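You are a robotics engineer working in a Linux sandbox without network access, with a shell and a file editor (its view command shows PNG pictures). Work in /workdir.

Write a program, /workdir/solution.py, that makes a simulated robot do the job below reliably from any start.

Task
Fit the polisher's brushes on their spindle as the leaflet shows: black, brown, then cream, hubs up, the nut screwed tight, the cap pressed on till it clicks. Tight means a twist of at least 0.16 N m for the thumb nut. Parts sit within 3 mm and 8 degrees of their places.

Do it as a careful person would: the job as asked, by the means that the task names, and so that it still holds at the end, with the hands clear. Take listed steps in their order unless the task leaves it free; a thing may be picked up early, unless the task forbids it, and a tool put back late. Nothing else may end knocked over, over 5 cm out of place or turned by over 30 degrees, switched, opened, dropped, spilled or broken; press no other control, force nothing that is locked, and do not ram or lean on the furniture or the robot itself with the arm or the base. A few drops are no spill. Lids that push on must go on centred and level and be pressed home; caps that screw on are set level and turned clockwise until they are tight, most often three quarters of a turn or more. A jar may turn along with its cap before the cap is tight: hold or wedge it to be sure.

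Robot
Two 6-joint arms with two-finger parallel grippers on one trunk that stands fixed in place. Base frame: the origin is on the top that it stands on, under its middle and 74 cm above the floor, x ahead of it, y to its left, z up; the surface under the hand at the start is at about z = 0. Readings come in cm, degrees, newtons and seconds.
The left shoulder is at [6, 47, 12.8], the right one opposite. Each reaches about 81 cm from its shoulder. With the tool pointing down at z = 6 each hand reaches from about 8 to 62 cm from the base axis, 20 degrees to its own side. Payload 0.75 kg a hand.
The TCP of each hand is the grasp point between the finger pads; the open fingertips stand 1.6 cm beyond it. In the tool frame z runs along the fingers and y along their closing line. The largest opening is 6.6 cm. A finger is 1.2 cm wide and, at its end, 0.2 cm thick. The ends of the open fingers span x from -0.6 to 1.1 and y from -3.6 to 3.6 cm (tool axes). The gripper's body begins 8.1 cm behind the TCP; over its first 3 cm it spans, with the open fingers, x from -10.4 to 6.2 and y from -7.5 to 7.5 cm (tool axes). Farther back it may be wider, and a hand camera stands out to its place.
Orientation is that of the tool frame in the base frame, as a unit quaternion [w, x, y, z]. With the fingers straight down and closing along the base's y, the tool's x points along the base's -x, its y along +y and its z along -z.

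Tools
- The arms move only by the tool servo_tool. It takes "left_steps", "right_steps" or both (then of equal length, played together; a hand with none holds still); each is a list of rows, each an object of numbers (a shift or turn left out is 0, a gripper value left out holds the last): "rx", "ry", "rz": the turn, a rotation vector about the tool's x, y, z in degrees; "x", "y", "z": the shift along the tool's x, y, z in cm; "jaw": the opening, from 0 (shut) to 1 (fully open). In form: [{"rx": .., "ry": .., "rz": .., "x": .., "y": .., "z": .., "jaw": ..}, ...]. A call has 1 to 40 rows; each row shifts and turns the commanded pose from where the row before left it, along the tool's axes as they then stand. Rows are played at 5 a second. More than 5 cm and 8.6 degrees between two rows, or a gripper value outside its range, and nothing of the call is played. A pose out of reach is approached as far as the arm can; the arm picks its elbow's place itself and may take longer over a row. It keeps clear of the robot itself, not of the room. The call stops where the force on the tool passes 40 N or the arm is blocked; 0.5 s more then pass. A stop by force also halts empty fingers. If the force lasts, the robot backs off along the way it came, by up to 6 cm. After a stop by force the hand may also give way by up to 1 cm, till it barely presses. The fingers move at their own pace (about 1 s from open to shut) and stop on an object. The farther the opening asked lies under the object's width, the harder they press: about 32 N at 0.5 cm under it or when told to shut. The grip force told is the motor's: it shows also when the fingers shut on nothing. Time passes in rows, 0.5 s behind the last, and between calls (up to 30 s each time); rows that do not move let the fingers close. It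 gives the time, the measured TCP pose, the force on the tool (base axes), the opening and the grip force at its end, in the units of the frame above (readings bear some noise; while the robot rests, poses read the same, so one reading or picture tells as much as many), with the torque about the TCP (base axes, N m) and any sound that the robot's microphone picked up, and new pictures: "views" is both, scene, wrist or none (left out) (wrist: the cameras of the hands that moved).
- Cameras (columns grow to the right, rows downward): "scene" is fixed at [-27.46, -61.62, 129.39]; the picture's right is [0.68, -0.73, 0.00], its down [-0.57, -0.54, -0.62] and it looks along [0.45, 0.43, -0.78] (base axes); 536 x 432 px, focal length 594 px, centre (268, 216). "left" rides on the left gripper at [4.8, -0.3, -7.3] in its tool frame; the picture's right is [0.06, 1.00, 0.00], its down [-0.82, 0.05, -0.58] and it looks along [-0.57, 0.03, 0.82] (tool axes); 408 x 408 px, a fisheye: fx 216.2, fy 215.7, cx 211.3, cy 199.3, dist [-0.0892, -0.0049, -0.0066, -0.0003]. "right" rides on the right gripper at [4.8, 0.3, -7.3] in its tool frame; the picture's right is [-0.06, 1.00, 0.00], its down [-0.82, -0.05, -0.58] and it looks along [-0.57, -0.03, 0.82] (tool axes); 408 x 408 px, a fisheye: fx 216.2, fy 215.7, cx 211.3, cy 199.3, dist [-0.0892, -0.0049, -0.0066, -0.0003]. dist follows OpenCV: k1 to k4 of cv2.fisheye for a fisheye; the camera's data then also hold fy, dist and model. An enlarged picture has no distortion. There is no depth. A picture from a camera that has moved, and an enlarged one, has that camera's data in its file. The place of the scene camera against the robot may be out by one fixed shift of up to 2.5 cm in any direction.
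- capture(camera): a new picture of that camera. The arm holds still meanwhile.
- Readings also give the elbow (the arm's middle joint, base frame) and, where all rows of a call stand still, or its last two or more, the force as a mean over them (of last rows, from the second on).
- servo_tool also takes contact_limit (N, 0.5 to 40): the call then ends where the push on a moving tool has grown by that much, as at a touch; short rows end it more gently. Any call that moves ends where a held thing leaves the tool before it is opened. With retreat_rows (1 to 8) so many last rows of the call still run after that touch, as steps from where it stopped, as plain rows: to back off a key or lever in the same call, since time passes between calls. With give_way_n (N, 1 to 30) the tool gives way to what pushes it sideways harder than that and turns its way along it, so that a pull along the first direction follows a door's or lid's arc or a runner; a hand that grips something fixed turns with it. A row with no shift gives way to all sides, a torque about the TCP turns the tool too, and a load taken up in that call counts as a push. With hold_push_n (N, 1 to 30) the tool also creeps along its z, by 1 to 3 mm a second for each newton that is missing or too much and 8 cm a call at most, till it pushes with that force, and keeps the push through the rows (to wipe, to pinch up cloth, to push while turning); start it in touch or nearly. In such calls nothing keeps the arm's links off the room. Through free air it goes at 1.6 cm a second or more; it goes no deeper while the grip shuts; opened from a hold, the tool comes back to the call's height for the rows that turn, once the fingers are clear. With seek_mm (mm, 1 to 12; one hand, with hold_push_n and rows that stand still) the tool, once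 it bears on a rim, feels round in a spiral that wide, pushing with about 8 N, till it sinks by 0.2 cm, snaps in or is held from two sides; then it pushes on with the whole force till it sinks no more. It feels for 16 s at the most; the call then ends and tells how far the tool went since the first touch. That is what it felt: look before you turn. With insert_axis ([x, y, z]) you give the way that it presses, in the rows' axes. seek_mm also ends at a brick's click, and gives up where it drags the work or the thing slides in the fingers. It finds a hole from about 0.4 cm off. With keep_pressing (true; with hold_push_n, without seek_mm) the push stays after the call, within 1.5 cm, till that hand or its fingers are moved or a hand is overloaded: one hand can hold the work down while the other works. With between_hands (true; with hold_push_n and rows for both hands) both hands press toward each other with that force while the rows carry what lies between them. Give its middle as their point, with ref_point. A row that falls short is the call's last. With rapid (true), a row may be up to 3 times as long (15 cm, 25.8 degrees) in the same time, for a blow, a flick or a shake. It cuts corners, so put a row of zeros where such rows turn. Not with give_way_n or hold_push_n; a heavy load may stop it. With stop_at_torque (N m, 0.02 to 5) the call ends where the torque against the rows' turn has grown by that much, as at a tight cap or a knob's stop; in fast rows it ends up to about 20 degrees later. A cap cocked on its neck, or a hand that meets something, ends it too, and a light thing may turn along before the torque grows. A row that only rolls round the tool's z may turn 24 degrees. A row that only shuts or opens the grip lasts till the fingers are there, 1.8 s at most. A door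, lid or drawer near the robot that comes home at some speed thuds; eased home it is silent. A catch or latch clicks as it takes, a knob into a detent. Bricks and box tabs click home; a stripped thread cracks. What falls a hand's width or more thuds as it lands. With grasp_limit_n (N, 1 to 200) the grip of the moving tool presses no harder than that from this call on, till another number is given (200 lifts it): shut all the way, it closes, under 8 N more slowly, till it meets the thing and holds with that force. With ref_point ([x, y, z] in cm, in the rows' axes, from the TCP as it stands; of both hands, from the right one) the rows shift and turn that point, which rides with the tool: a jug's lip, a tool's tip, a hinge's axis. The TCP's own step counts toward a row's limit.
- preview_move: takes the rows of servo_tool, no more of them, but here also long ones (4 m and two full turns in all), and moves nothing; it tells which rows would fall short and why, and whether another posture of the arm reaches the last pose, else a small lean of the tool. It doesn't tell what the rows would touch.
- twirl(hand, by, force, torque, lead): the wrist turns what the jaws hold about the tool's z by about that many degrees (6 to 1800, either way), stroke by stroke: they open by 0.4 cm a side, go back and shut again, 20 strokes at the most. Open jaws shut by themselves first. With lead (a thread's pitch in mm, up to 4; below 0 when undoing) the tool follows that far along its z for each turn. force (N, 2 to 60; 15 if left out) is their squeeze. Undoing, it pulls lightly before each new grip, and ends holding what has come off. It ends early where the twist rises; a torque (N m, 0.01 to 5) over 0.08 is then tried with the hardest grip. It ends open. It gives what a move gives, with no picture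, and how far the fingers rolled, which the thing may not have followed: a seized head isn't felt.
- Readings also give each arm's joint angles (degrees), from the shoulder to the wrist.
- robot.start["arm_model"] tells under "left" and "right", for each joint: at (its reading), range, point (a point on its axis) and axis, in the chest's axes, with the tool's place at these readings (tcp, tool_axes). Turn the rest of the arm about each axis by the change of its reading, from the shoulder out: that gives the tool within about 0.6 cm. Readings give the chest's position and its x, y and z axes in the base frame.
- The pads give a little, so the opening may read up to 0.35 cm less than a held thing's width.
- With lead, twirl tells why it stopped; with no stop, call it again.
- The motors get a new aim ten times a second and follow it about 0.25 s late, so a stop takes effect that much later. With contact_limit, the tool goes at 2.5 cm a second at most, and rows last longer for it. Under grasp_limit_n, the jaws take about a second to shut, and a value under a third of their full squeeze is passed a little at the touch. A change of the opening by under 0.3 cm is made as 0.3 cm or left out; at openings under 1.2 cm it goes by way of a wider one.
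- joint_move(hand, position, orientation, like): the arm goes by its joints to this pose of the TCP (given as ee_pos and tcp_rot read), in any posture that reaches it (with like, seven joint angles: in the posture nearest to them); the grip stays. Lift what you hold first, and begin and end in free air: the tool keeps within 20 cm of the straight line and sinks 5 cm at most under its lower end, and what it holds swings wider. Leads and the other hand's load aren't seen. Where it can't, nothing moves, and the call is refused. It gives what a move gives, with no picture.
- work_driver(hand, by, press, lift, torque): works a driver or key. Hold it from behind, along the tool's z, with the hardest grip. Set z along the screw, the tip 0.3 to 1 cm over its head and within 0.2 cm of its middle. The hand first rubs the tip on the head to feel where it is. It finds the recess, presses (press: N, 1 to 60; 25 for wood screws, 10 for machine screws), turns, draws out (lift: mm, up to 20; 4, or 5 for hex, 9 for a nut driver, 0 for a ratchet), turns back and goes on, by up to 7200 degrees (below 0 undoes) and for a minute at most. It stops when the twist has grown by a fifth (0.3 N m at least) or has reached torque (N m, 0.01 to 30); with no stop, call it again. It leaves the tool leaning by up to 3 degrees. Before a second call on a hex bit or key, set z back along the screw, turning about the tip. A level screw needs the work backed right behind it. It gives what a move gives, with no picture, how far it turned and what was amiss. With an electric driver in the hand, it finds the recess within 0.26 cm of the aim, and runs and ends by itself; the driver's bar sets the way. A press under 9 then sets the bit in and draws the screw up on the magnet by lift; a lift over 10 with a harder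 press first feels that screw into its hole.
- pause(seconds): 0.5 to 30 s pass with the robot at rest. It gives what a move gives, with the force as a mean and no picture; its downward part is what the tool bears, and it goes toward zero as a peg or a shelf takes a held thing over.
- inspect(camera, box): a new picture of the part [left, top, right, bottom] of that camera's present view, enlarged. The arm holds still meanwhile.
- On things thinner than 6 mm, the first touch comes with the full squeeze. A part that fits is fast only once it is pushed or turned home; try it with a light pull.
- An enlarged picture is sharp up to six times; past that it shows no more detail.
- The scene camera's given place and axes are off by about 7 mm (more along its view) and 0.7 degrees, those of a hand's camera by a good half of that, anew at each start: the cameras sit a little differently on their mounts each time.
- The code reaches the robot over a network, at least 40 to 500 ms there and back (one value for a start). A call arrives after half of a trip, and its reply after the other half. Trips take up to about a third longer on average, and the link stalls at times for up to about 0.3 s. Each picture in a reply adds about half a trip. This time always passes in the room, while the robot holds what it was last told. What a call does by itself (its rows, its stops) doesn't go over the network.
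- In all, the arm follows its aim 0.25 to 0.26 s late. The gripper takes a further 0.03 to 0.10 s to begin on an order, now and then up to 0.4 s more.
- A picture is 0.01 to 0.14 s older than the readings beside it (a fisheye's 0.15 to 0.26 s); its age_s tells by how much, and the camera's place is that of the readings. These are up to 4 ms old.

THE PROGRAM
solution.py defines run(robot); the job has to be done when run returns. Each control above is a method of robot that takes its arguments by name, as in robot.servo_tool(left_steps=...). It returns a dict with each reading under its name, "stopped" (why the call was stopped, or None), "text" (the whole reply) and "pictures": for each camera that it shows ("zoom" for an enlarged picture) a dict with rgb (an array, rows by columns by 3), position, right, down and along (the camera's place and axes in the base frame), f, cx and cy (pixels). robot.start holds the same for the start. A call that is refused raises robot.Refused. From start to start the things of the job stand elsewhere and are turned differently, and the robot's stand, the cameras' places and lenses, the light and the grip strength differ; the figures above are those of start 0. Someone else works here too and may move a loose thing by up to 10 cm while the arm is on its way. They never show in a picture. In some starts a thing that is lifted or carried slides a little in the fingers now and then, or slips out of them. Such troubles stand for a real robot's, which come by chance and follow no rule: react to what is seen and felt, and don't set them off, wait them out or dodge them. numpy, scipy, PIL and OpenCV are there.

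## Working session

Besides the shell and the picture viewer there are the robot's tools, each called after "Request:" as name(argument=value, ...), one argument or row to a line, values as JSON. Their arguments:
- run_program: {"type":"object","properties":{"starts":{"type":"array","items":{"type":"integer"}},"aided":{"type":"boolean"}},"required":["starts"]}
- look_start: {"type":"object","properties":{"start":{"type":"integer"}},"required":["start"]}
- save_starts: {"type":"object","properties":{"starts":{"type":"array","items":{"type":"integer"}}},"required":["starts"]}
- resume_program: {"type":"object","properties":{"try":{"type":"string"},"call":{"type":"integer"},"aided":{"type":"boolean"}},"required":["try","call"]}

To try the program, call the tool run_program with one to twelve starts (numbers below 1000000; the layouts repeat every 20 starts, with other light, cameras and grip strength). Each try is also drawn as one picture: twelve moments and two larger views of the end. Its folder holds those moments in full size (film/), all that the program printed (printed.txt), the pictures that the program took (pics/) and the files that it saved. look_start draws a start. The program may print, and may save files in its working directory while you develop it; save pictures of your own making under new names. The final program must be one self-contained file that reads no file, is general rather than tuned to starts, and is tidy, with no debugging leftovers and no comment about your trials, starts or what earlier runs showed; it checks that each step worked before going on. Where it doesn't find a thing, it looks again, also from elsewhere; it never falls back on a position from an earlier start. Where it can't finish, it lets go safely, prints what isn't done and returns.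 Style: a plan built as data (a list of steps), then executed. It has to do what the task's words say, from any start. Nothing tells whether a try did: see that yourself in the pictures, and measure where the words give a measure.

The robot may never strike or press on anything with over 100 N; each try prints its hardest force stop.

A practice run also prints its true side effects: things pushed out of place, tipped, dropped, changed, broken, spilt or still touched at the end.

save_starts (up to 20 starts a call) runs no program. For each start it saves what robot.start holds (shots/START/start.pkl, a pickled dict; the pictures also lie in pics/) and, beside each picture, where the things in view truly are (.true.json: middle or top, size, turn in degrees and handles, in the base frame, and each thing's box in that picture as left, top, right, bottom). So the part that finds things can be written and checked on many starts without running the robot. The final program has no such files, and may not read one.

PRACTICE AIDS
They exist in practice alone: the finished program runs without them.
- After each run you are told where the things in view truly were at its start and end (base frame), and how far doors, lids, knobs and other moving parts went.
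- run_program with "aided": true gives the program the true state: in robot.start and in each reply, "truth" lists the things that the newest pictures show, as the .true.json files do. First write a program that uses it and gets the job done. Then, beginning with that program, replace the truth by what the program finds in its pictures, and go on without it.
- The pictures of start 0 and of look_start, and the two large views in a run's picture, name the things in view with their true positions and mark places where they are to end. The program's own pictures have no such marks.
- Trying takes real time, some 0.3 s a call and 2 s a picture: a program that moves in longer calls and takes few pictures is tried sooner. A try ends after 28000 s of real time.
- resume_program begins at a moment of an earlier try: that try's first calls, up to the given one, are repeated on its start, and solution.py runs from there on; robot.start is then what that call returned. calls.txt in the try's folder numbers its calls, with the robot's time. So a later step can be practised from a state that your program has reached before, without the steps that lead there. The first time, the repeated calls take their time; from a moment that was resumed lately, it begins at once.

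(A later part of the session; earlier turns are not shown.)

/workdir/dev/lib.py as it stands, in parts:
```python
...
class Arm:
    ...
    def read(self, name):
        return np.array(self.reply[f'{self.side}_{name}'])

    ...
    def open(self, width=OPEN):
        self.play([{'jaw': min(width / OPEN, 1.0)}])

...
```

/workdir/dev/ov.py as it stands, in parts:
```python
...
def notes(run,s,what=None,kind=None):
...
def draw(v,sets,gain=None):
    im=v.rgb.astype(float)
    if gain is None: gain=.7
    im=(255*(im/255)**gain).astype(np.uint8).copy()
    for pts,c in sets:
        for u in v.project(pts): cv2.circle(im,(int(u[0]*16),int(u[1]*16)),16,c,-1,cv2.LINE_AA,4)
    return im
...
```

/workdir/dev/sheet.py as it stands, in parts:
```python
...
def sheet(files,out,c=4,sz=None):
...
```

```bash
cd /workdir && cat src/e_job.py
```

```text
# ---------------------------------------------------------------- the job

# Where a hand looks at the table: bearing, reach and height, then the tool's swing, lean and sideways tilt.
SURVEY = ((20, 32, 31, 25, -5, 0), (-10, 42, 30, -30, 5, 12), (-35, 24, 31, 10, -10, -12), (-45, 40, 30, 35, 0, 0),
          (-60, 38, 30, -10, 15, -15), (-80, 28, 33, -35, -5, 10), (-85, 38, 30, 30, -15, 0))
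SECOND_SURVEY = ((35, 26, 33, -20, -10, 0), (0, 30, 33, 20, 0, 0), (-20, 44, 31, 20, 10, 0), (-30, 32, 33, -25, -5, 0),
                 (-55, 28, 33, 25, -10, 0), (-65, 44, 31, -25, 0, 0), (-100, 26, 33, 15, -10, 0))
FITTING_LEANS = (30, 25, 35, 20)
CARRYING_LEANS = (20, 30, 10, 40, 0, 50)
# Where a part is tried on the tip, along and across the arm.
SEARCH = 0.15 * np.array([(0, 0), (0, 0), (1, 0), (-1, 0), (0, 1), (0, -1), (2, 0), (-2, 0), (1, 1), (-1, -1),
                          (1, -1), (-1, 1), (3, 0), (-3, 0)])
TWISTS = (0, 3, -3, 7, -7, 11, -11, 15, -15, 20, -20, 25, -25, 30)
RESTS = {BEARING: 18.5, NUT: 19.9, CAP: 20.9}      # where the round parts come to rest before they are driven home
NUT_HOME = 19.0
TIGHT = 0.33                                       # N m as read, well over what is asked plus the joints' friction


class Job:
    def __init__(self, robot):
        self.robot = robot
        self.arms = [Arm(robot, side) for side in SHOULDER]
        self.main = None
        self.bench = Bench()
        self.views, self.sightings, self.groups = [], [], []
        self.held = None        # the pose of the part that a hand holds, in the tool's axes

    # ---- finding things

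    def use(self, arm):
        """Clears the way for this arm."""
        for other in self.arms:
            if other is not arm:
                other.park()
        arm.rise()

    def tour(self, arm, stations):
        self.use(arm)
        arm.open()
        outward, views = np.sign(SHOULDER[arm.side][1]), []
        for angle, reach, height, swing, lean, tilt in stations:
            arm.travel(arm.facing(arm.place_at(angle, reach, height), outward * swing, lean) @ turn(0, math.radians(outward * tilt)))
            views.append(arm.look())
        return views

    def survey(self):
        """Finds the parts and the spindle, and from these sightings the errors of both arms."""
        bench = self.bench
        for stations in (SURVEY, SECOND_SURVEY):
            for arm in self.arms:
                self.views += self.tour(arm, stations)
                arm.clear = finger_mask([view for view in self.views if view.arm is arm])
            for tolerance, kinds in ((9.0, [k for k in KINDS if STACK.count(k) < 2]), (3.0, KINDS), (1.2, KINDS)):
                bench.bare[:] = False
                self.sightings = [sighting for view in self.views for sighting in bench.sight(view)]
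                self.groups = [group for kind in kinds
                               for group in agreeing(self.sightings, kind, max(STACK.count(kind), 1), tolerance)]
                calibrate(self.arms, self.views, self.groups)
            if len(self.groups) > len(STACK):
                break
        plates = agreeing(self.sightings, PLATE, 1, 1.2)
        if not plates:
            raise Trouble('the spindle was not found')
        place, members = plates[0]
        turns = np.array([heading_of(fit_standing(sighting.view, PLATE, place)) for sighting in members])
        middle = turns[abs(wrap(turns[:, None] - turns, 180)).sum(1).argmin()]
        bench.spindle = shift(place) @ turn(2, math.radians(middle + np.median(wrap(turns - middle, 180))))
        self.main = min(self.arms, key=lambda arm: distance(SHOULDER[arm.side], place))

    def locate_tip(self):
        """Measures the spindle's tip from where the hand will work on it."""
        arm, bench = self.main, self.bench
        self.use(arm)
        arm.open()
        views = []
        for swing in (-45, -20, 0, 20, 45):
            arm.travel(arm.facing(apply(bench.spindle, (TIP.height + 3.0) * UP), swing, 30))
            views.append(arm.close_up(apply(bench.spindle, (TIP.height - 1.5) * UP), 3.0))
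        for blur in (0.15, 0.06):
            sightings = [Sighting(view, TIP, view.ray(fit_tip(view, bench.spindle[:3, 3], blur))) for view in views]
            groups = agreeing(sightings, TIP, 1, 0.5)
            if not groups or len(groups[0][1]) < 3:
                raise Trouble("the spindle's tip was not seen clearly")
            bench.spindle[:3, 3] = calibrate(self.arms, self.views + views, self.groups + groups)[-1]
        bench.take_stock(self.sightings)
        bench.map_walls()

    def search(self, parts):
        """Looks for those of these parts that are missing, near where they were and then everywhere."""
        rounds = []
        for part in parts:
            if part.place is not None:
                arm = min(self.arms, key=lambda arm: distance(SHOULDER[arm.side], part.place) - 12 * (arm is self.main))
                angle = bearing(arm.side, part.place) * np.sign(SHOULDER[arm.side][1])
                reach = np.clip(distance(SHOULDER[arm.side], part.place) - 6, 22, 44)
                rounds.append((part, arm, [(angle + 12 * k, reach - 3 * abs(k), CRUISE, -25 * k, 0, 0) for k in (-1, 0, 1)]))
        rounds += [(part, arm, stations) for part in parts for stations in (SURVEY, SECOND_SURVEY) for arm in self.arms]
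        sightings = []
        for part, arm, stations in rounds:
            if not part.found:
                sightings += [sighting for view in self.tour(arm, stations) for sighting in self.bench.sight(view)]
                self.bench.take_stock(sightings)

    def find(self, kind):
        """The loose part of this kind that lies nearest to the spindle."""
        self.search([part for part in self.bench.loose if not part.found])
        parts = [part for part in self.bench.loose if part.kind is kind and part.found]
        if not parts:
            raise Trouble(f'the {kind.name} was not found')
        return min(parts, key=lambda part: distance(part.place, self.bench.spindle[:3, 3]))

    # ---- taking parts up and putting them down

    def choose(self, arm, part, leans, place=None):
        others = [other for other in self.bench.loose if other is not part]
        grasps = self.bench.grasps(arm, part.kind, part.place if place is None else place, leans, others, self.bench.stack)
        return next((grasp for grasp in itertools.islice(grasps, 12) if arm.allows(grasp.way)), None)

    def pick(self, arm, part, grasp):
        kind, (above, back) = part.kind, approach(grasp.pose)
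        self.use(arm)
        arm.open(opening_for(kind))
        arm.come_down_to(back)
        places = [place_of(sighting) for sighting in self.bench.sight(arm.look()) if sighting.kind is kind]
        place = next((place for place in places if distance(place, part.place) < kind.radius + 1), part.place)
        if not part.found or distance(place, part.place) > 1.0:
            part.found = False
            raise Trouble(f'the {kind.name} has been moved')
        pose = fit_close(arm.close_up(place + kind.height / 2 * UP, kind.radius + 1.0), kind, place)
        goal = shift(pose[:3, 3] - part.place) @ grasp.pose
        part.place = pose[:3, 3] * (1, 1, 0)
        try:
            arm.move(approach(goal)[0])
            arm.settle(shift(1.0 * UP) @ goal, 0.15, 3)
            if arm.settle(goal, 0.15, 3) > 0.45:
                raise Trouble(f'the fingers did not get down round the {kind.name}')
            self.take(arm, kind, pose)
            arm.move(above, 1.0)
            arm.move(back)
            self.check_hold(arm, kind)
        except Trouble:
            arm.open(opening_for(kind))
            arm.move(above)
            arm.move(back)
            part.found = False
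            raise

    def take(self, arm, kind, pose):
        arm.shut(15 if kind is CAP else 24)
        self.check_hold(arm, kind)
        self.held = inv(arm.pose()) @ pose
        self.held[1, 3] = 0.0

    def check_hold(self, arm, kind):
        if not arm.holds(kind):
            raise Trouble(f'the {kind.name} is not in the fingers')

    def measure_held(self, arm, kind):
        self.check_hold(arm, kind)
        pose = arm.pose() @ self.held
        view = arm.close_up(apply(pose, (kind.height - 0.4) * UP), kind.grip / 2 + 1.0)
        self.held = inv(arm.pose()) @ fit_held(view, kind, pose, arm.pose()[:3, 1])

    def put_down(self, arm, part, spot, grasp):
        above, back = approach(grasp.pose)
        arm.come_down_to(back)
        self.measure_held(arm, part.kind)
        yaw = heading_of(grasp.pose @ self.held)
        goal = shift(spot) @ turn(2, math.radians(yaw)) @ inv(self.held)
        arm.move(above)
        arm.settle(shift(0.8 * UP) @ goal, 0.2, 2)
        arm.move(goal, 0.5, free=False)
        self.check_hold(arm, part.kind)
        arm.open(opening_for(part.kind))
        part.place, part.found = spot, True
        arm.move(above)
        arm.move(back)

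    def relocate(self, part):
        """Moves a part to where the main hand can take it, or at least to where it is out of the stack's way."""
        bench, others = self.bench, [other for other in self.bench.loose if other is not part]
        for arm in sorted(self.arms, key=lambda arm: arm is not self.main):
            grasp = self.choose(arm, part, CARRYING_LEANS)
            for taker in (self.main, arm) if grasp else ():
                for spot in bench.free_spots(part.kind, others, (arm, taker))[:40]:
                    if any(bench.grasps(taker, part.kind, spot, FITTING_LEANS[:1], others, STACK, (1.2,))):
                        release = self.choose(arm, part, (grasp.lean,), spot)
                        if release:
                            self.pick(arm, part, grasp)
                            return self.put_down(arm, part, spot, release)
        raise Trouble(f'no hand can get at the {part.kind.name}')

    def arrange(self):
        """Moves aside the parts that the growing stack would hem in."""
        for index, kind in enumerate(STACK):
            self.attempt(self.make_reachable, index)

    def make_reachable(self, index):
        bench, kind = self.bench, STACK[index]
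        self.find(kind)
        parts = sorted((part for part in bench.loose if part.kind is kind and part.found),
                       key=lambda part: distance(part.place, bench.spindle[:3, 3]))
        part = parts[min(STACK[:index].count(kind), len(parts) - 1)]
        others = [other for other in bench.loose if other is not part and other.kind in STACK[index:]]
        if index > 1 and not any(any(bench.grasps(arm, kind, part.place, CARRYING_LEANS, others, STACK[:index], (0.9,))) for arm in self.arms):
            self.relocate(part)

    def attempt(self, action, *arguments, tries=5):
        for left in reversed(range(tries)):
            try:
                return action(*arguments)
            except Trouble as trouble:
                if not left:
                    raise
                print(f'{trouble}: trying again')

    # ---- the spindle

    def on_spindle(self, height, twist=0.0, offset=(0.0, 0.0)):
        """The tool's pose that has the held part's foot at this height on the spindle."""
        place = self.bench.spindle[:3, 3]
        outward = turn(2, math.radians(bearing(self.main.side, place)))
        return shift(place + apply(outward, (*offset, height))) @ turn(2, math.radians(self.yaw + twist)) @ inv(self.held)

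    def held_height(self):
        return (self.main.pose() @ self.held)[2, 3]

    def sink(self, height, twist=0.0, offset=(0.0, 0.0), force=7.0):
        """Lowers the held part step by step, with no more than this force. Tells whether it got to that height."""
        stalls, step = 0, np.clip(force * self.main.give(), 0.3, 1.2)
        while stalls < 2:
            before = self.held_height()
            if before < height:
                return True
            self.main.move(self.on_spindle(before - step, twist, offset), 0.5, free=False)
            stalls = stalls + 1 if self.held_height() > before - 0.3 * step else 0
        return False

    def aim(self, kind):
        """Measures the held part and chooses its turn on the spindle, with the hand leaning away from its shoulder."""
        self.measure_held(self.main, kind)
        place = self.bench.spindle[:3, 3]
        self.yaw = bearing(self.main.side, place) - heading_of(inv(self.held), 2)
        if kind.hexagon:
            self.yaw += wrap(heading_of(self.bench.spindle) - self.yaw, 60)

    def enter(self, kind):
        """Gets the held part over the spindle's tip."""
        arm = self.main
        for offset in SEARCH:
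            self.aim(kind)
            arm.settle(self.on_spindle(TIP.height + 0.35, 0.0, offset), 0.07, 6)
            if self.sink(TIP.height - 0.6, 0.0, offset):
                return
            arm.move(self.on_spindle(TIP.height + 0.8, 0.0, offset), 0.5, free=False)
        raise Trouble(f'the {kind.name} does not go over the tip')

    def key(self, kind):
        """Gets the held part's bore onto the shaft's six-sided length, and lowers it as far as the hand can follow."""
        arm, seat = self.main, seat_of(self.bench.stack)
        arm.move(self.on_spindle(HEXAGON_TOP + 0.4), 1.0, free=False)
        for twist in TWISTS:
            if self.sink(HEXAGON_TOP - 0.55, twist):
                lean = math.degrees(math.acos(-self.on_spindle(seat)[2, 2]))
                lowest = TIP.height - np.interp(lean, (20, 30), (8.3, 10.3)) - kind.level
                if self.held_height() > max(seat, lowest) + 0.4:
                    arm.move(self.on_spindle(max(seat, lowest) + 0.15, twist), 1.0, free=False)
                return
        raise Trouble(f'the {kind.name} does not go onto the six-sided shaft')

    def let_go(self, kind):
        arm = self.main
        arm.relax()
        arm.open(opening_for(kind))
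        arm.move(arm.pose() @ shift(-5.0 * UP))

    def height_on_spindle(self, kind, lowest):
        """How high the foot of the stack's top part is, by the main hand's camera."""
        view = self.main.close_up(apply(self.bench.spindle, (lowest + kind.height / 2) * UP), kind.radius + 2.0)
        return fit_height(view, kind, self.bench.spindle[:3, 3], lowest - 0.6, TIP.height)

    def mount(self, kind):
        arm, bench = self.main, self.bench
        part = self.find(kind)
        grasp = self.choose(arm, part, FITTING_LEANS)
        if not grasp:
            self.relocate(part)
            grasp = self.choose(arm, part, FITTING_LEANS)
        if not grasp:
            raise Trouble(f'the {kind.name} is out of reach')
        self.pick(arm, part, grasp)
        part.found = False
        arm.come_down_to(arm.facing(apply(bench.spindle, (TIP.height + 2.0 + kind.level) * UP), 0, grasp.lean))
        self.enter(kind)
        rest = RESTS.get(kind, seat_of(bench.stack))
        if kind.hexagon:
            self.key(kind)
        else:
            arm.move(self.on_spindle(min(rest + 0.4, self.held_height())), 1.0, free=False)
            self.sink(rest + 0.05)
        self.let_go(kind)
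        bench.loose.remove(part)
        height = self.height_on_spindle(kind, rest)
        if abs(height - rest) > 0.3:
            print(f'the {kind.name} is not in its place')
        bench.stack.append(kind)

    def fit(self, kind):
        self.attempt(self.mount, kind)

    def press(self, height, opening, done):
        """Presses with the fingertips on the top of the stack, ever harder, till done says so."""
        arm, place = self.main, self.bench.spindle[:3, 3]
        arm.move(arm.facing(place + (TIP.height + 2.5) * UP, 0, 20, FINGERTIP))
        arm.open(opening)
        arm.settle(arm.facing(place + (TIP.height + 1.5) * UP, 0, 20, FINGERTIP), 0.08)
        arm.settle(arm.facing(place + (height + 0.4) * UP, 0, 20, FINGERTIP), 0.08, 3)
        arm.move(arm.facing(place + height * UP, 0, 20, FINGERTIP), free=False)
        try:
            for force in range(8, 37, 4):
                level = apply(arm.pose(), FINGERTIP)[2]
                arm.steer(arm.solve(arm.facing(place + level * UP, 0, 20, FINGERTIP))[None], free=False, push=force)
                if done(force, apply(arm.pose(), FINGERTIP)[2]):
                    break
        except Stopped:
            pass
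        arm.move(arm.facing(place + (TIP.height + 2.5) * UP, 0, 20, FINGERTIP), 1.0, free=False)
        arm.open()
        arm.move(arm.pose() @ shift(-2.0 * UP))

    def seat_bearing(self):
        seat = seat_of(self.bench.stack[:-1])
        self.press(RESTS[BEARING] + BEARING.height, 1.5, lambda force, level: force >= 24 and level < seat + BEARING.height + 0.1)
        if self.height_on_spindle(BEARING, seat) > seat + 0.25:
            print('the bearing is not home')

    def tighten(self):
        """Turns the nut stroke by stroke, the hand swinging round the spindle, till it stops, and measures the twist."""
        arm, place = self.main, apply(self.bench.spindle, 20.05 * UP)
        arm.open(opening_for(NUT))
        arm.move(arm.facing(place + 3.0 * UP, 56, 20))
        swings = np.linspace(56, -56, 15)
        for stroke in range(32):
            arm.settle(arm.facing(place, swings[0], 20), 0.1, 3)
            arm.shut(40)
            self.check_hold(arm, NUT)
            try:
                arm.steer(arm.solve(arm.facing(place, swings[1:], 20)), free=False, stop_at_torque=0.2)
            except Stopped:
                pass
            swing, twist = wrap(heading_of(arm.pose(), 2) - bearing(arm.side, place), 360), arm.read('torque')[2]
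            if stroke > 10 and swing > -45:
                for step in range(1, 6):
                    arm.move(arm.facing(place, swing - 3 * step, 20), free=False)
                    twist = arm.read('torque')[2]
                    if twist > TIGHT:
                        break
            arm.relax()
            if twist > TIGHT:
                return self.let_go(NUT)
            arm.open(opening_for(NUT))
            arm.steer(arm.solve(arm.facing(place, swings[swings > swing][::-1], 20)))
        raise Trouble('the nut does not get tight')

    def click_cap(self):
        arm = self.main
        arm.sounds.clear()
        self.press(RESTS[CAP] + CAP.height, 0.0, lambda force, level: any('snap' in sound for sound in arm.sounds))
        if not any('snap' in sound for sound in arm.sounds):
            raise Trouble('the cap did not click')

    def withdraw(self):
        for arm in self.arms:
            arm.open()
            arm.park()


PLAN = [
    ('survey the table', Job.survey),
    ("locate the spindle's tip", Job.locate_tip),
    ('move aside what lies too near the spindle', Job.arrange),
    ('fit the lower flange', Job.fit, FLANGE),
    ('fit the black brush', Job.fit, BLACK),
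    ('fit the lower spacer', Job.fit, SPACER),
    ('fit the brown brush', Job.fit, BROWN),
    ('fit the upper spacer', Job.fit, SPACER),
    ('fit the cream brush', Job.fit, CREAM),
    ('fit the upper flange', Job.fit, FLANGE),
    ('fit the bearing', Job.fit, BEARING),
    ('press the bearing home', Job.seat_bearing),
    ('set the thumb nut on', Job.fit, NUT),
    ('screw the thumb nut tight', Job.tighten),
    ('set the cap on', Job.fit, CAP),
    ('press the cap till it clicks', Job.click_cap),
]


def run(robot):
    job = Job(robot)
    for index, (name, step, *arguments) in enumerate(PLAN):
        try:
            step(job, *arguments)
        except (Trouble, robot.Refused) as trouble:
            print(f'Stopped: {trouble}. Not done: ' + '; '.join(step[0] for step in PLAN[index:]) + '.')
            break
    else:
        print('All steps are done.')
    job.withdraw()
```

```bash
cd /workdir && cat dev/harness.py dev/ov.py dev/sheet.py dev/truth.py; ls runs; nproc; free -g
```

```text
# ---- dev harness (not part of the final program)
import pickle as _pk, time as _tm, traceback as _tb, builtins as _bi, zlib as _zl
_F=None
def note(*a):
    _bi.print(f'[{len(LOG.log)}]',*a,file=_F,flush=True)
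def print(*a):
    note('PRINT',*a); _bi.print(len(LOG.log),*a)
class _Logged:
    def __init__(s, r): s._r=r; s.start=r.start; s.Refused=r.Refused; s.log=[]; s.notes=[]; s.truth=[]
    def __getattr__(s, n):
        f=getattr(s._r,n)
        def g(**k):
            r=f(**k); s.log.append((n,k,r))
            if r.get('pictures'): s.truth=r.get('truth') or []
            if r.get('stopped') or r.get('heard') or 'out of reach' in r['text'] and n!='preview_move': note('   !',n,r.get('stopped'),r.get('heard'),r['text'][-150:] if 'out of reach' in r['text'] else '')
            return r
        return g
def _r(x): return np.round(x,2)
def _tr(kind,p):
    T=[t for t in LOG.truth if (kind.name.split()[-1] in t['name'] and (kind is FLANGE)==('flange' in t['name']))]
    if not T: return None
    t=min(T,key=lambda t:np.linalg.norm(np.array(t['centre'])-p-kind.height/2*UP)); return t['centre'],t['yaw'],t['tilt']
def _wrapm(cls,name,post=None,pre=None):
    f=getattr(cls,name)
    def g(self,*a,**k):
        if pre: pre(self,*a,**k)
        r=f(self,*a,**k)
        if post: post(self,r,*a,**k)
        return r
    setattr(cls,name,g)
def _wrapf(name,post):
    f=globals()[name]
    def g(*a,**k):
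        r=f(*a,**k); post(r,*a,**k); return r
    globals()[name]=g
def _keep(what,view,kind,guess,res,**k):
    LOG.notes.append(dict(what=what,call=len(LOG.log),pose=view.pose.copy(),kind=kind.name,guess=guess,res=res,truth=LOG.truth,**k))
def _tilt(p): return round(math.degrees(math.acos(min(1,p[2,2]))),1)
_wrapf('fit_close',lambda r,v,k,p:(_keep('close',v,k,p,r),note('  close',k.name,_r(p),'->',_r(r[:3,3]),_tr(k,r[:3,3]))))
_wrapf('fit_held',lambda r,v,k,p,c,*a:(_keep('held',v,k,p,r,closing=c,tool=v.arm.pose()),note('  held',k.name,'d',_r((r-p)[:3,3]),'at',_r(r[:3,3]),'tilt',_tilt(r),'yaw',round(heading_of(r)%60,1),_tr(k,r[:3,3]))))
_wrapf('fit_tip',lambda r,v,p,b:(_keep('tip',v,TIP,p.copy(),r),note('  tip',_r(r))))
_wrapf('fit_height',lambda r,v,k,p,lo,hi:(_keep('height',v,k,p.copy(),r,lo=lo),note('  height',k.name,round(lo+.6,2),'->',_r(r),_tr(k,p+(lo+.6)*UP))))
_wrapm(Job,'locate_tip',lambda j,r:note('spindle',_r(j.bench.spindle[:3,3]),round(heading_of(j.bench.spindle),1),j.main.side,round(distance(SHOULDER[j.main.side],j.bench.spindle[:3,3]),1),[_r(a.errors) for a in j.arms]))
_wrapm(Job,'survey',lambda j,r:note('survey',len(j.views),[(m[0].kind.name,len(m)) for p,m in j.groups],_r(j.bench.spindle[:3,3])))
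_wrapm(Job,'pick',pre=lambda j,a,p,g:note('pick',p.kind.name,a.side,_r(p.place),'lean',g.lean,'swing',round(wrap(heading_of(g.pose,2)-bearing(a.side,p.place),360))))
_wrapm(Job,'put_down',pre=lambda j,a,p,s,g:note('put',p.kind.name,a.side,_r(s)))
_wrapm(Job,'take',lambda j,r,a,k,p:note('  take',_r(a.read('gripper_width')),_r(a.read('gripper_force')),'top in tool',_r(apply(j.held,k.level*UP))))
def _sunk(j,r,h,twist=0,offset=(0,0),**k):
    p=(j.main.pose()@j.held)[:3,3]-j.bench.spindle[:3,3]; note('  sink',round(h,2),twist,_r(offset),r,_r(apply(turn(2,-math.radians(bearing(j.main.side,j.bench.spindle[:3,3]))),p)),j.main.read('wrist_force'))
_wrapm(Job,'sink',_sunk)
_wrapm(Arm,'settle',lambda a,r,*x,**k:note('    settle',_r(r)))
_run=run
def run(robot):
    np.set_printoptions(precision=2,suppress=True,linewidth=250)
    global LOG,_F
    LOG=_Logged(robot); t=_tm.process_time(); _F=open('notes.txt','w')
    try: _run(LOG)
    except Exception: note(_tb.format_exc()); _bi.print(_tb.format_exc()[-500:])
    finally:
        _pk.dump((robot.start,LOG.log,LOG.notes),open('log.pkl','wb')); _bi.print('cpu',round(_tm.process_time()-t),'calls',len(LOG.log))
import sys,pickle,glob,time; sys.path.insert(0,'dev')
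exec(open('dev/lib.py').read())
from sheet import sheet
np.set_printoptions(precision=2,suppress=True,linewidth=200)
KN={k.name:k for k in (*KINDS,TIP)}
def notes(run,s,what=None,kind=None):
    st,log,N=pickle.load(open(f'runs/{run:03d}_start{s}/log.pkl','rb')); out=[]
    for n in N:
        if what and n['what'] not in what or kind and not any(k in n['kind'] for k in kind): continue
        if n['what']=='tip':
            zs=[r['pictures']['zoom'] for nm,k,r in log[:n['call']] if nm=='inspect']
            p=min(zs,key=lambda p:np.linalg.norm(np.array(p['along'])-n['pose'][:3,2]))
        else: p=[r['pictures']['zoom'] for nm,k,r in log[:n['call']] if nm=='inspect'][-1]
        v=View(p); v.pose=n['pose']; v.rgb=p['rgb']; n['view']=v; n['k']=KN[n['kind']]; n['s']=s; n['run']=run; out.append(n)
    return out
def draw(v,sets,gain=None):
    im=v.rgb.astype(float)
    if gain is None: gain=.7
    im=(255*(im/255)**gain).astype(np.uint8).copy()
    for pts,c in sets:
        for u in v.project(pts): cv2.circle(im,(int(u[0]*16),int(u[1]*16)),16,c,-1,cv2.LINE_AA,4)
    return im
def pts(edges): return np.concatenate([e[0] for e in edges])
if __name__=='__main__':
    ims=[]
    for s in sys.argv[2].split(','):
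        N=notes(int(sys.argv[1]),int(s),sys.argv[3].split(','),sys.argv[4].split(',') if len(sys.argv)>4 and sys.argv[4] else None)
        if sys.argv[3]=='tip': N=N[-5:]
        for n in N:
            v,k=n['view'],n['k']
            P=n['res'] if n['what'] in('close','held') else shift(n['res']-k.height*UP) if n['what']=='tip' else shift(n['guess']+n['res']*UP)
            ims.append((f"{s} {n['call']} {n['what']} {k.name}",draw(v,[(apply(P,pts(outline(k,apply(inv(P),v.pose[:3,3])))),(255,0,255))])))
    sheet(ims,'dev/s.png',int(sys.argv[5]) if len(sys.argv)>5 else 5,int(sys.argv[6]) if len(sys.argv)>6 else 360)
import sys, glob, os, numpy as np
from PIL import Image, ImageDraw
def sheet(files,out,c=4,sz=None):
    ims=[]
    for f in files:
        if isinstance(f,str): im=Image.open(f).convert('RGB'); name=f.split('/')[-1][:-4]
        else: im=Image.fromarray(f[1]); name=f[0]
        if sz: im.thumbnail((sz,sz))
        ImageDraw.Draw(im).text((3,3),name,fill=(255,255,0)); ims.append(im)
    w=max(i.width for i in ims); h=max(i.height for i in ims)
    S=Image.new('RGB',(w*min(c,len(ims)),h*((len(ims)+c-1)//c)))
    for k,i in enumerate(ims): S.paste(i,(k%c*w,k//c*h))
    if os.path.exists(out): os.remove(out)
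    S.save(out)
if __name__=='__main__':
    a=sys.argv[1].split('_'); run=glob.glob(f'runs/{int(a[0]):03d}_'+(f'start{a[1]}' if len(a)>1 else '*'))[0]
    ids=[]
    for a in sys.argv[2].split(','):
        if '-' in a: x,y=a.split('-'); ids+=range(int(x),int(y)+1)
        else: ids.append(int(a))
    fs=[f for i in ids for f in sorted(glob.glob(f'{run}/pics/{i:03d}_*.png'))]
    sheet(fs,'dev/s.png',int(sys.argv[3]) if len(sys.argv)>3 else 4,int(sys.argv[4]) if len(sys.argv)>4 else None)
import json,glob,numpy as np
SP={0:(35.8,1.0),1:(28.8,2.5),2:(36,1.7),3:(33.4,10.4),4:(29.4,14.6),5:(30,3.4),6:(29.6,13.4),7:(35.5,12.1),8:(34.5,.9),9:(35.5,2.3),10:(29.9,-12),11:(36.6,10.8),12:(38.1,5.5),13:(32.1,4.5),14:(36.5,8.4),15:(25,20.9),16:(35.1,-8),17:(30.1,-1.6),18:(34.5,2.2),19:(36.3,-.5)}
def things(s):
    out={}
    for f in glob.glob(f'shots/{s%20}/pics/*.true.json'):
        for t in json.load(open(f))['things']: out[(t['name'],tuple(t['centre']))]=t
    return list(out.values())
002_start0
003_start0
004_start0
005_start0
006_start0
007_start0
008_start0
009_start0
010_start0
011_start0
012_start0
013_start0
014_start0
015_start0
016_start0
017_start0
018_start0
019_start0
019_start20
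020_start0
020_start20
021_start0
021_start1
021_start10
021_start11
021_start2
021_start3
021_start4
021_start5
021_start6
021_start7
021_start8
021_start9
022_start0
022_start3
2
               total        used        free      shared  buff/cache   available
Mem:               3           0           3           0           0           3
Swap:              0           0           0
```

```bash
cd /workdir && cat runs/022_start0/notes.txt | cut -c1-220 | grep -v settle | head -150; du -sh runs; df -h /workdir | tail -1
```

```text
[46]   tip [36.81  1.92 21.8 ]
[46]   tip [36.54  1.43 21.8 ]
[46]   tip [36.31  1.68 21.8 ]
[46]   tip [36.25  1.63 21.8 ]
[46]   tip [36.58  1.5  21.8 ]
[46]   tip [36.45  1.42 21.8 ]
[46]   tip [36.53  1.47 21.8 ]
[46]   tip [36.47  1.45 21.8 ]
[46]   tip [36.47  1.5  21.8 ]
[46]   tip [36.57  1.47 21.8 ]
[48] pick cap left [30.19  1.64  0.  ] lean 40 swing 56
[54]   close cap [30.19  1.64  0.  ] -> [30.44  1.87 -0.26] ([29.6, 1.4, 0.8], 84.0, 0)
[60]   take 1.82 15.3 top in tool [0.15 0.   0.92]
[62] put cap left [48. 48.  0.]
[65]   held cap d [-0.14  0.17  0.22] at [44.68 49.33  7.37] tilt 0.4 yaw 51.2 ([44.4, 48.6, 8.2], 75.0, 1)
[72] pick flange left [16.07  7.37  0.  ] lean 30 swing -16
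[78]   close flange [16.11  7.44  0.  ] -> [16.15  7.21 -0.2 ] ([15.5, 7.2, 0.5], 165.0, 0)
[82]   take 4.86 22.1 top in tool [0.23 0.   1.05]
[87]   held flange d [0.01 0.11 0.14] at [36.64  1.62 23.33] tilt 0.4 yaw 49.9 ([35.8, 1.3, 23.9], -160.0, 1)
[94]   sink 21.2 0.0 [0. 0.] True [ 0.04 -0.02 20.75] [ 0.6 -0.9  1.7]
[97]   sink 17.35 0 [0 0] True [ 0.13  0.02 16.26] [ 1.8 -2.1  2.3]
[102]   height flange 3.0 -> 2.93 ([35.8, 1.0, 3.5], -150.0, 0)
[103] pick black brush left [54.72 13.1   0.  ] lean 30 swing 0
[109]   close black brush [54.72 13.37  0.  ] -> [54.71 13.41  0.11] ([54.2, 12.6, 1.8], -71.0, 0)
[115]   take 3.71 22.2 top in tool [0.11 0.   1.07]
[120]   held black brush d [ 0.08  0.01 -0.18] at [36.33  1.43 23.81] tilt 0.3 yaw 58.0 ([35.6, 0.9, 25.6], -93.0, 0)
[124]   sink 21.2 0.0 [0. 0.] True [-0.05 -0.   20.87] [ 4.2 -6.1  1.6]
[126]   sink 17.35 0 [0 0] True [-0.05 -0.01 17.1 ] [ 0.6 -0.1  1.7]
[131]   height black brush 3.9 -> 3.49 ([35.8, 1.0, 5.7], -89.0, 0)
[131] PRINT the black brush is not in its place
[132] pick spacer left [55.06 -1.8   0.  ] lean 30 swing 0
[138]   close spacer [54.81 -1.53  0.  ] -> [55.04 -1.69 -0.29] None
[143]   take 2.9 22.0 top in tool [0.  0.  0.9]
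[148]   held spacer d [0.1  0.03 0.05] at [36.46  1.38 24.29] tilt 1.4 yaw 56.9 None
[155]   sink 21.2 0.0 [0. 0.] True [ 0.05  0.08 21.08] [ 5.8 -7.   2.8]
[158]   sink 17.35 0 [0 0] True [ 0.19  0.06 16.67] [ 0.6 -0.3  0.9]
[163]   height spacer 7.5 -> 7.53 None
[165] pick brown brush left [ 42.46 -16.56   0.  ] lean 50 swing 16
[171]   close brown brush [ 42.46 -16.56   0.  ] -> [ 42.36 -16.26  -0.05] ([41.7, -16.9, 1.8], -144.0, 0)
[179]   take 3.7 22.2 top in tool [0.11 0.01 0.98]
[181] put brown brush left [46. 60.  0.]
[184]   held brown brush d [ 0.41  0.16 -0.08] at [42.62 60.65  6.4 ] tilt 0.4 yaw 43.7 ([42.2, 59.9, 8.3], -106.0, 1)
[191] pick brown brush left [46. 60.  0.] lean 30 swing 0
[197]   close brown brush [45.65 59.98  0.  ] -> [45.8  60.07 -0.19] ([45.6, 59.4, 1.8], -106.0, 0)
[202]   take 3.7 21.9 top in tool [0.07 0.01 0.93]
[207]   held brown brush d [0.01 0.15 0.06] at [36.48  1.41 23.35] tilt 0.9 yaw 31.0 ([35.7, 0.9, 25.2], 180.0, 1)
[214]   sink 21.2 0.0 [0. 0.] True [-0.05 -0.13 20.8 ] [ 3.6 -7.3  2.3]
[216]   sink 17.35 0 [0 0] True [-0.02 -0.02 16.94] [-0.8  0.   1.4]
[221]   height brown brush 8.7 -> 8.57 ([35.8, 1.0, 10.5], -150.0, 0)
[222] pick spacer left [44.09 23.3   0.  ] lean 30 swing 0
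[228]   close spacer [43.99 23.42  0.  ] -> [44.17 23.37 -0.19] None
[233]   take 2.9 22.1 top in tool [0.09 0.   0.98]
[238]   held spacer d [0.06 0.06 0.1 ] at [36.46  1.41 23.59] tilt 0.3 yaw 52.6 None
[245]   sink 21.2 0.0 [0. 0.] True [ 0.02 -0.01 21.12] [ 3.4 -6.4  2.1]
[247]   sink 17.35 0 [0 0] True [ 0.16  0.01 17.1 ] [ 4.7 -7.6  1.8]
[252]   height spacer 12.3 -> 12.3 None
[253] pick cream brush left [40.14 37.5   0.  ] lean 30 swing 0
[259]   close cream brush [40.12 37.58  0.  ] -> [40.08 37.63  0.16] ([39.8, 37.0, 1.8], -168.0, 0)
[263]   take 3.71 22.1 top in tool [ 0.12 -0.01  0.89]
[268]   held cream brush d [ 0.08  0.07 -0.15] at [36.41  1.51 23.08] tilt 1.1 yaw 3.0 ([35.7, 1.0, 24.9], 151.0, 1)
[275]   sink 21.2 0.0 [0. 0.] True [ 0.11  0.16 20.81] [ 4.3 -6.3  2. ]
[278]   sink 17.35 0 [0 0] True [ 0.03  0.01 16.33] [1.2 0.1 1.3]
[283]   height cream brush 13.5 -> 13.49 ([35.8, 1.0, 15.3], 149.0, 0)
[285] pick flange right [ 45.6  -29.07   0.  ] lean 20 swing 0
[291]   close flange [ 45.49 -29.     0.  ] -> [ 45.52 -28.97   0.03] ([44.8, -29.4, 0.5], 19.0, 0)
[295]   take 4.86 21.9 top in tool [0.09 0.   0.96]
[297] put flange right [ 10. -10.   0.]
[300]   held flange d [-0.04  0.2  -0.03] at [  9.71 -11.68   7.45] tilt 1.2 yaw 44.1 ([9.2, -12.2, 8.1], 78.0, 1)
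[307] pick flange left [ 10. -10.   0.] lean 35 swing -48
[313]   close flange [ 10.22 -10.17   0.  ] -> [  9.97 -10.42  -0.26] ([9.4, -10.4, 0.5], 77.0, 0)
[318]   take 4.9 21.6 top in tool [0.04 0.   1.12]
[323]   held flange d [0.01 0.17 0.11] at [36.44  1.72 23.57] tilt 0.3 yaw 6.3 ([35.6, 1.4, 24.1], 155.0, 1)
[326]   sink 21.2 0.0 [0. 0.] True [ 0.04  0.08 21.03] [ 4.1 -6.3  0.9]
[329]   sink 17.35 0 [0 0] True [ 0.22  0.07 16.99] [-1.4  2.5 11.8]
[333]   height flange 17.1 -> 17.07 ([35.8, 1.0, 17.6], 149.0, 0)
[334] pick bearing left [16.63 -1.84  0.  ] lean 30 swing 0
[340]   close bearing [16.64 -1.66  0.  ] -> [16.78 -1.98 -0.24] ([16.0, -2.0, 0.5], 19.0, 0)
[345]   take 2.86 22.2 top in tool [0.21 0.01 1.05]
[350]   held bearing d [0.05 0.16 0.16] at [36.51  1.6  23.73] tilt 0.5 yaw 21.3 ([35.7, 1.2, 24.3], 41.0, 1)
[358]   sink 21.2 0.0 [0. 0.] True [ 0.12  0.07 20.  ] [ 1.4 -1.6  2. ]
[360]   sink 18.55 0 [0 0] True [ 0.27  0.08 18.43] [-0.9  2.3 12.3]
[364]   height bearing 18.5 -> 18.7 ([35.8, 1.0, 19.1], 43.0, 0)
[382]   height bearing 18.0 -> 18.0 ([35.8, 1.0, 18.4], 43.0, 0)
[383] pick thumb nut left [26.29 21.33  0.  ] lean 30 swing -16
[389]   close thumb nut [26.29 21.39  0.  ] -> [26.44 21.19 -0.16] ([25.8, 21.1, 0.7], -137.0, 0)
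[397]   take 3.28 22.0 top in tool [0.17 0.   1.06]
[402]   held thumb nut d [0.02 0.12 0.15] at [36.46  1.5  22.92] tilt 1.2 yaw 11.9 ([35.6, 1.1, 23.7], -126.0, 1)
[410]   sink 21.2 0.0 [0. 0.] True [ 0.11  0.05 20.28] [ 3.  -2.9  2.5]
[412]   sink 19.95 0 [0 0] True [ 0.14  0.04 19.79] [ 0.7 -0.6 12.9]
[416]   height thumb nut 19.9 -> 19.97 ([35.8, 1.0, 20.6], -130.0, 0)
[556] pick cap left [48. 48.  0.] lean 30 swing -8
[562]   close cap [47.99 48.    0.  ] -> [48.26 48.05 -0.3 ] ([47.8, 47.4, 0.8], 75.0, 0)
[566]   take 1.81 15.4 top in tool [-0.02  0.    0.91]
[571]   held cap d [0.02 0.12 0.18] at [36.37  1.53 23.73] tilt 0.8 yaw 10.5 ([35.6, 1.1, 24.6], 24.0, 1)
[578]   sink 21.2 0.0 [0. 0.] True [ 0.1   0.04 20.8 ] [ 4.6 -6.1  1.6]
[579]   sink 20.95 0 [0 0] True [ 0.09  0.04 20.8 ] [ 5.4 -8.   2.1]
[583]   height cap 20.9 -> 21.05 ([35.8, 1.0, 21.7], 17.0, 0)
[596]    ! servo_tool None snap 
[599] PRINT All steps are done.
678M	runs
/dev/vda        252G  2.1G   80G   3% /
```

```bash
cd /workdir && python3 dev/ov.py 22 0,3 held bearing,cap 5 380
```

```text
(no output)
```

View /workdir/dev/s.png

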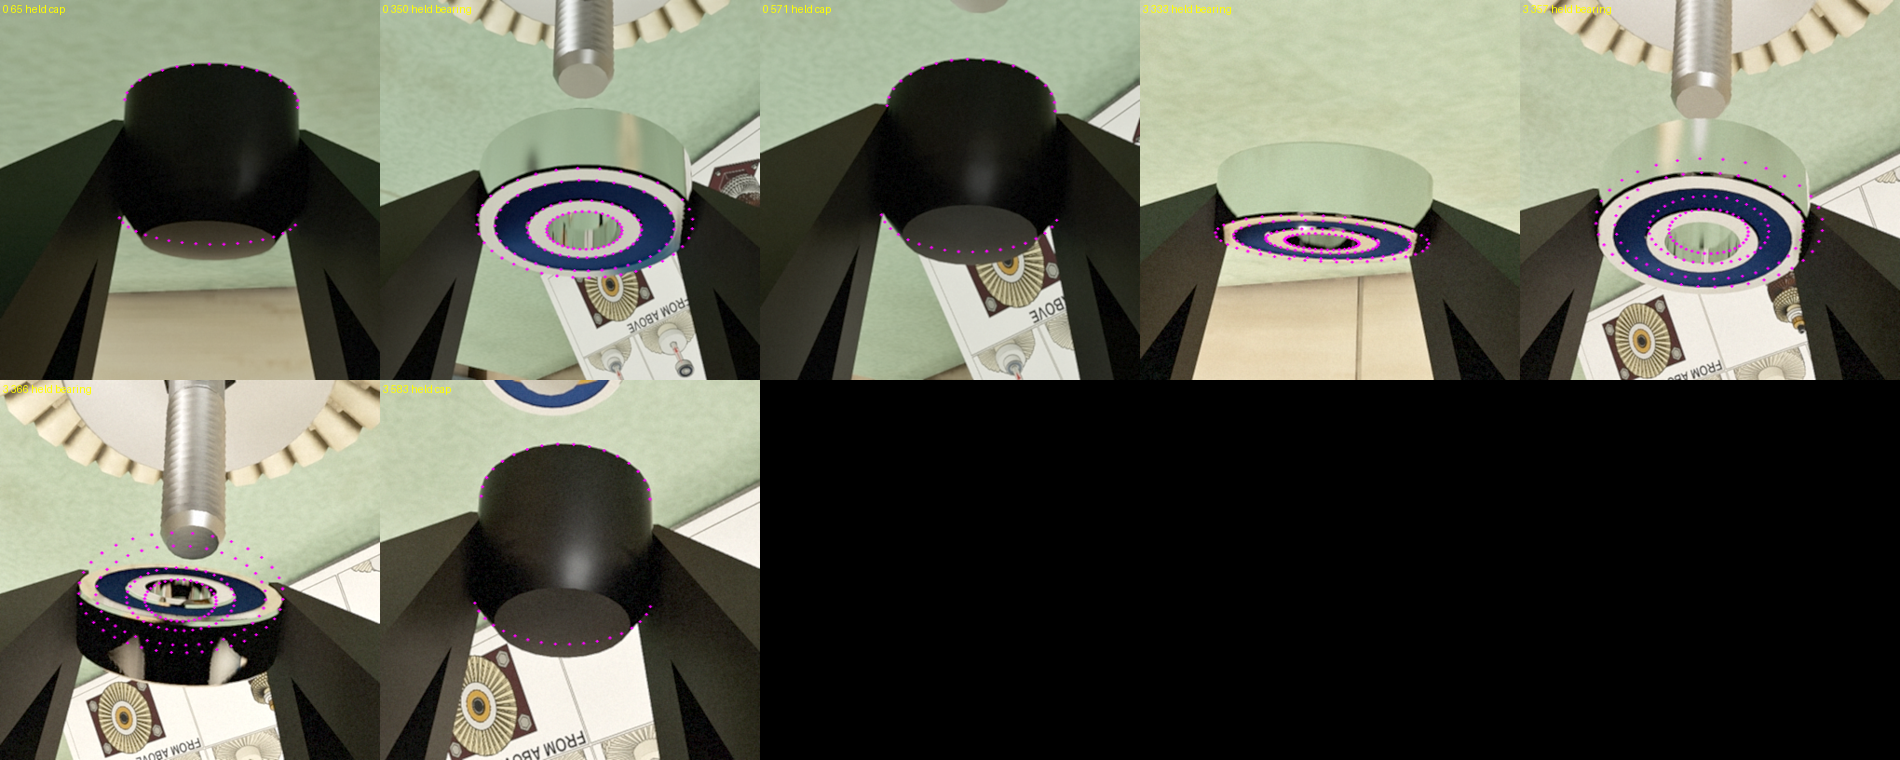

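```bash
cd /workdir && cat > dev/m1.py <<'E'
exec(open('dev/ov.py').read().split("if __name__=='__main__':\n    ims")[0])
ims=[]
for s in (0,3):
    seen=set()
    for n in notes(22,s,['held']):
        if n['kind'] in seen or n['call'] in (333,366): continue
        seen.add(n['kind'])
        if s==3 and n['kind'] not in('bearing','cap','flange','thumb nut'): continue
        ims.append((f"{s} {n['call']} {n['kind']} {n['view'].rgb.shape}",draw(n['view'],[])))
sheet(ims,'dev/s.png',4,480)
E
python3 dev/m1.py
```

```text
(no output)
```

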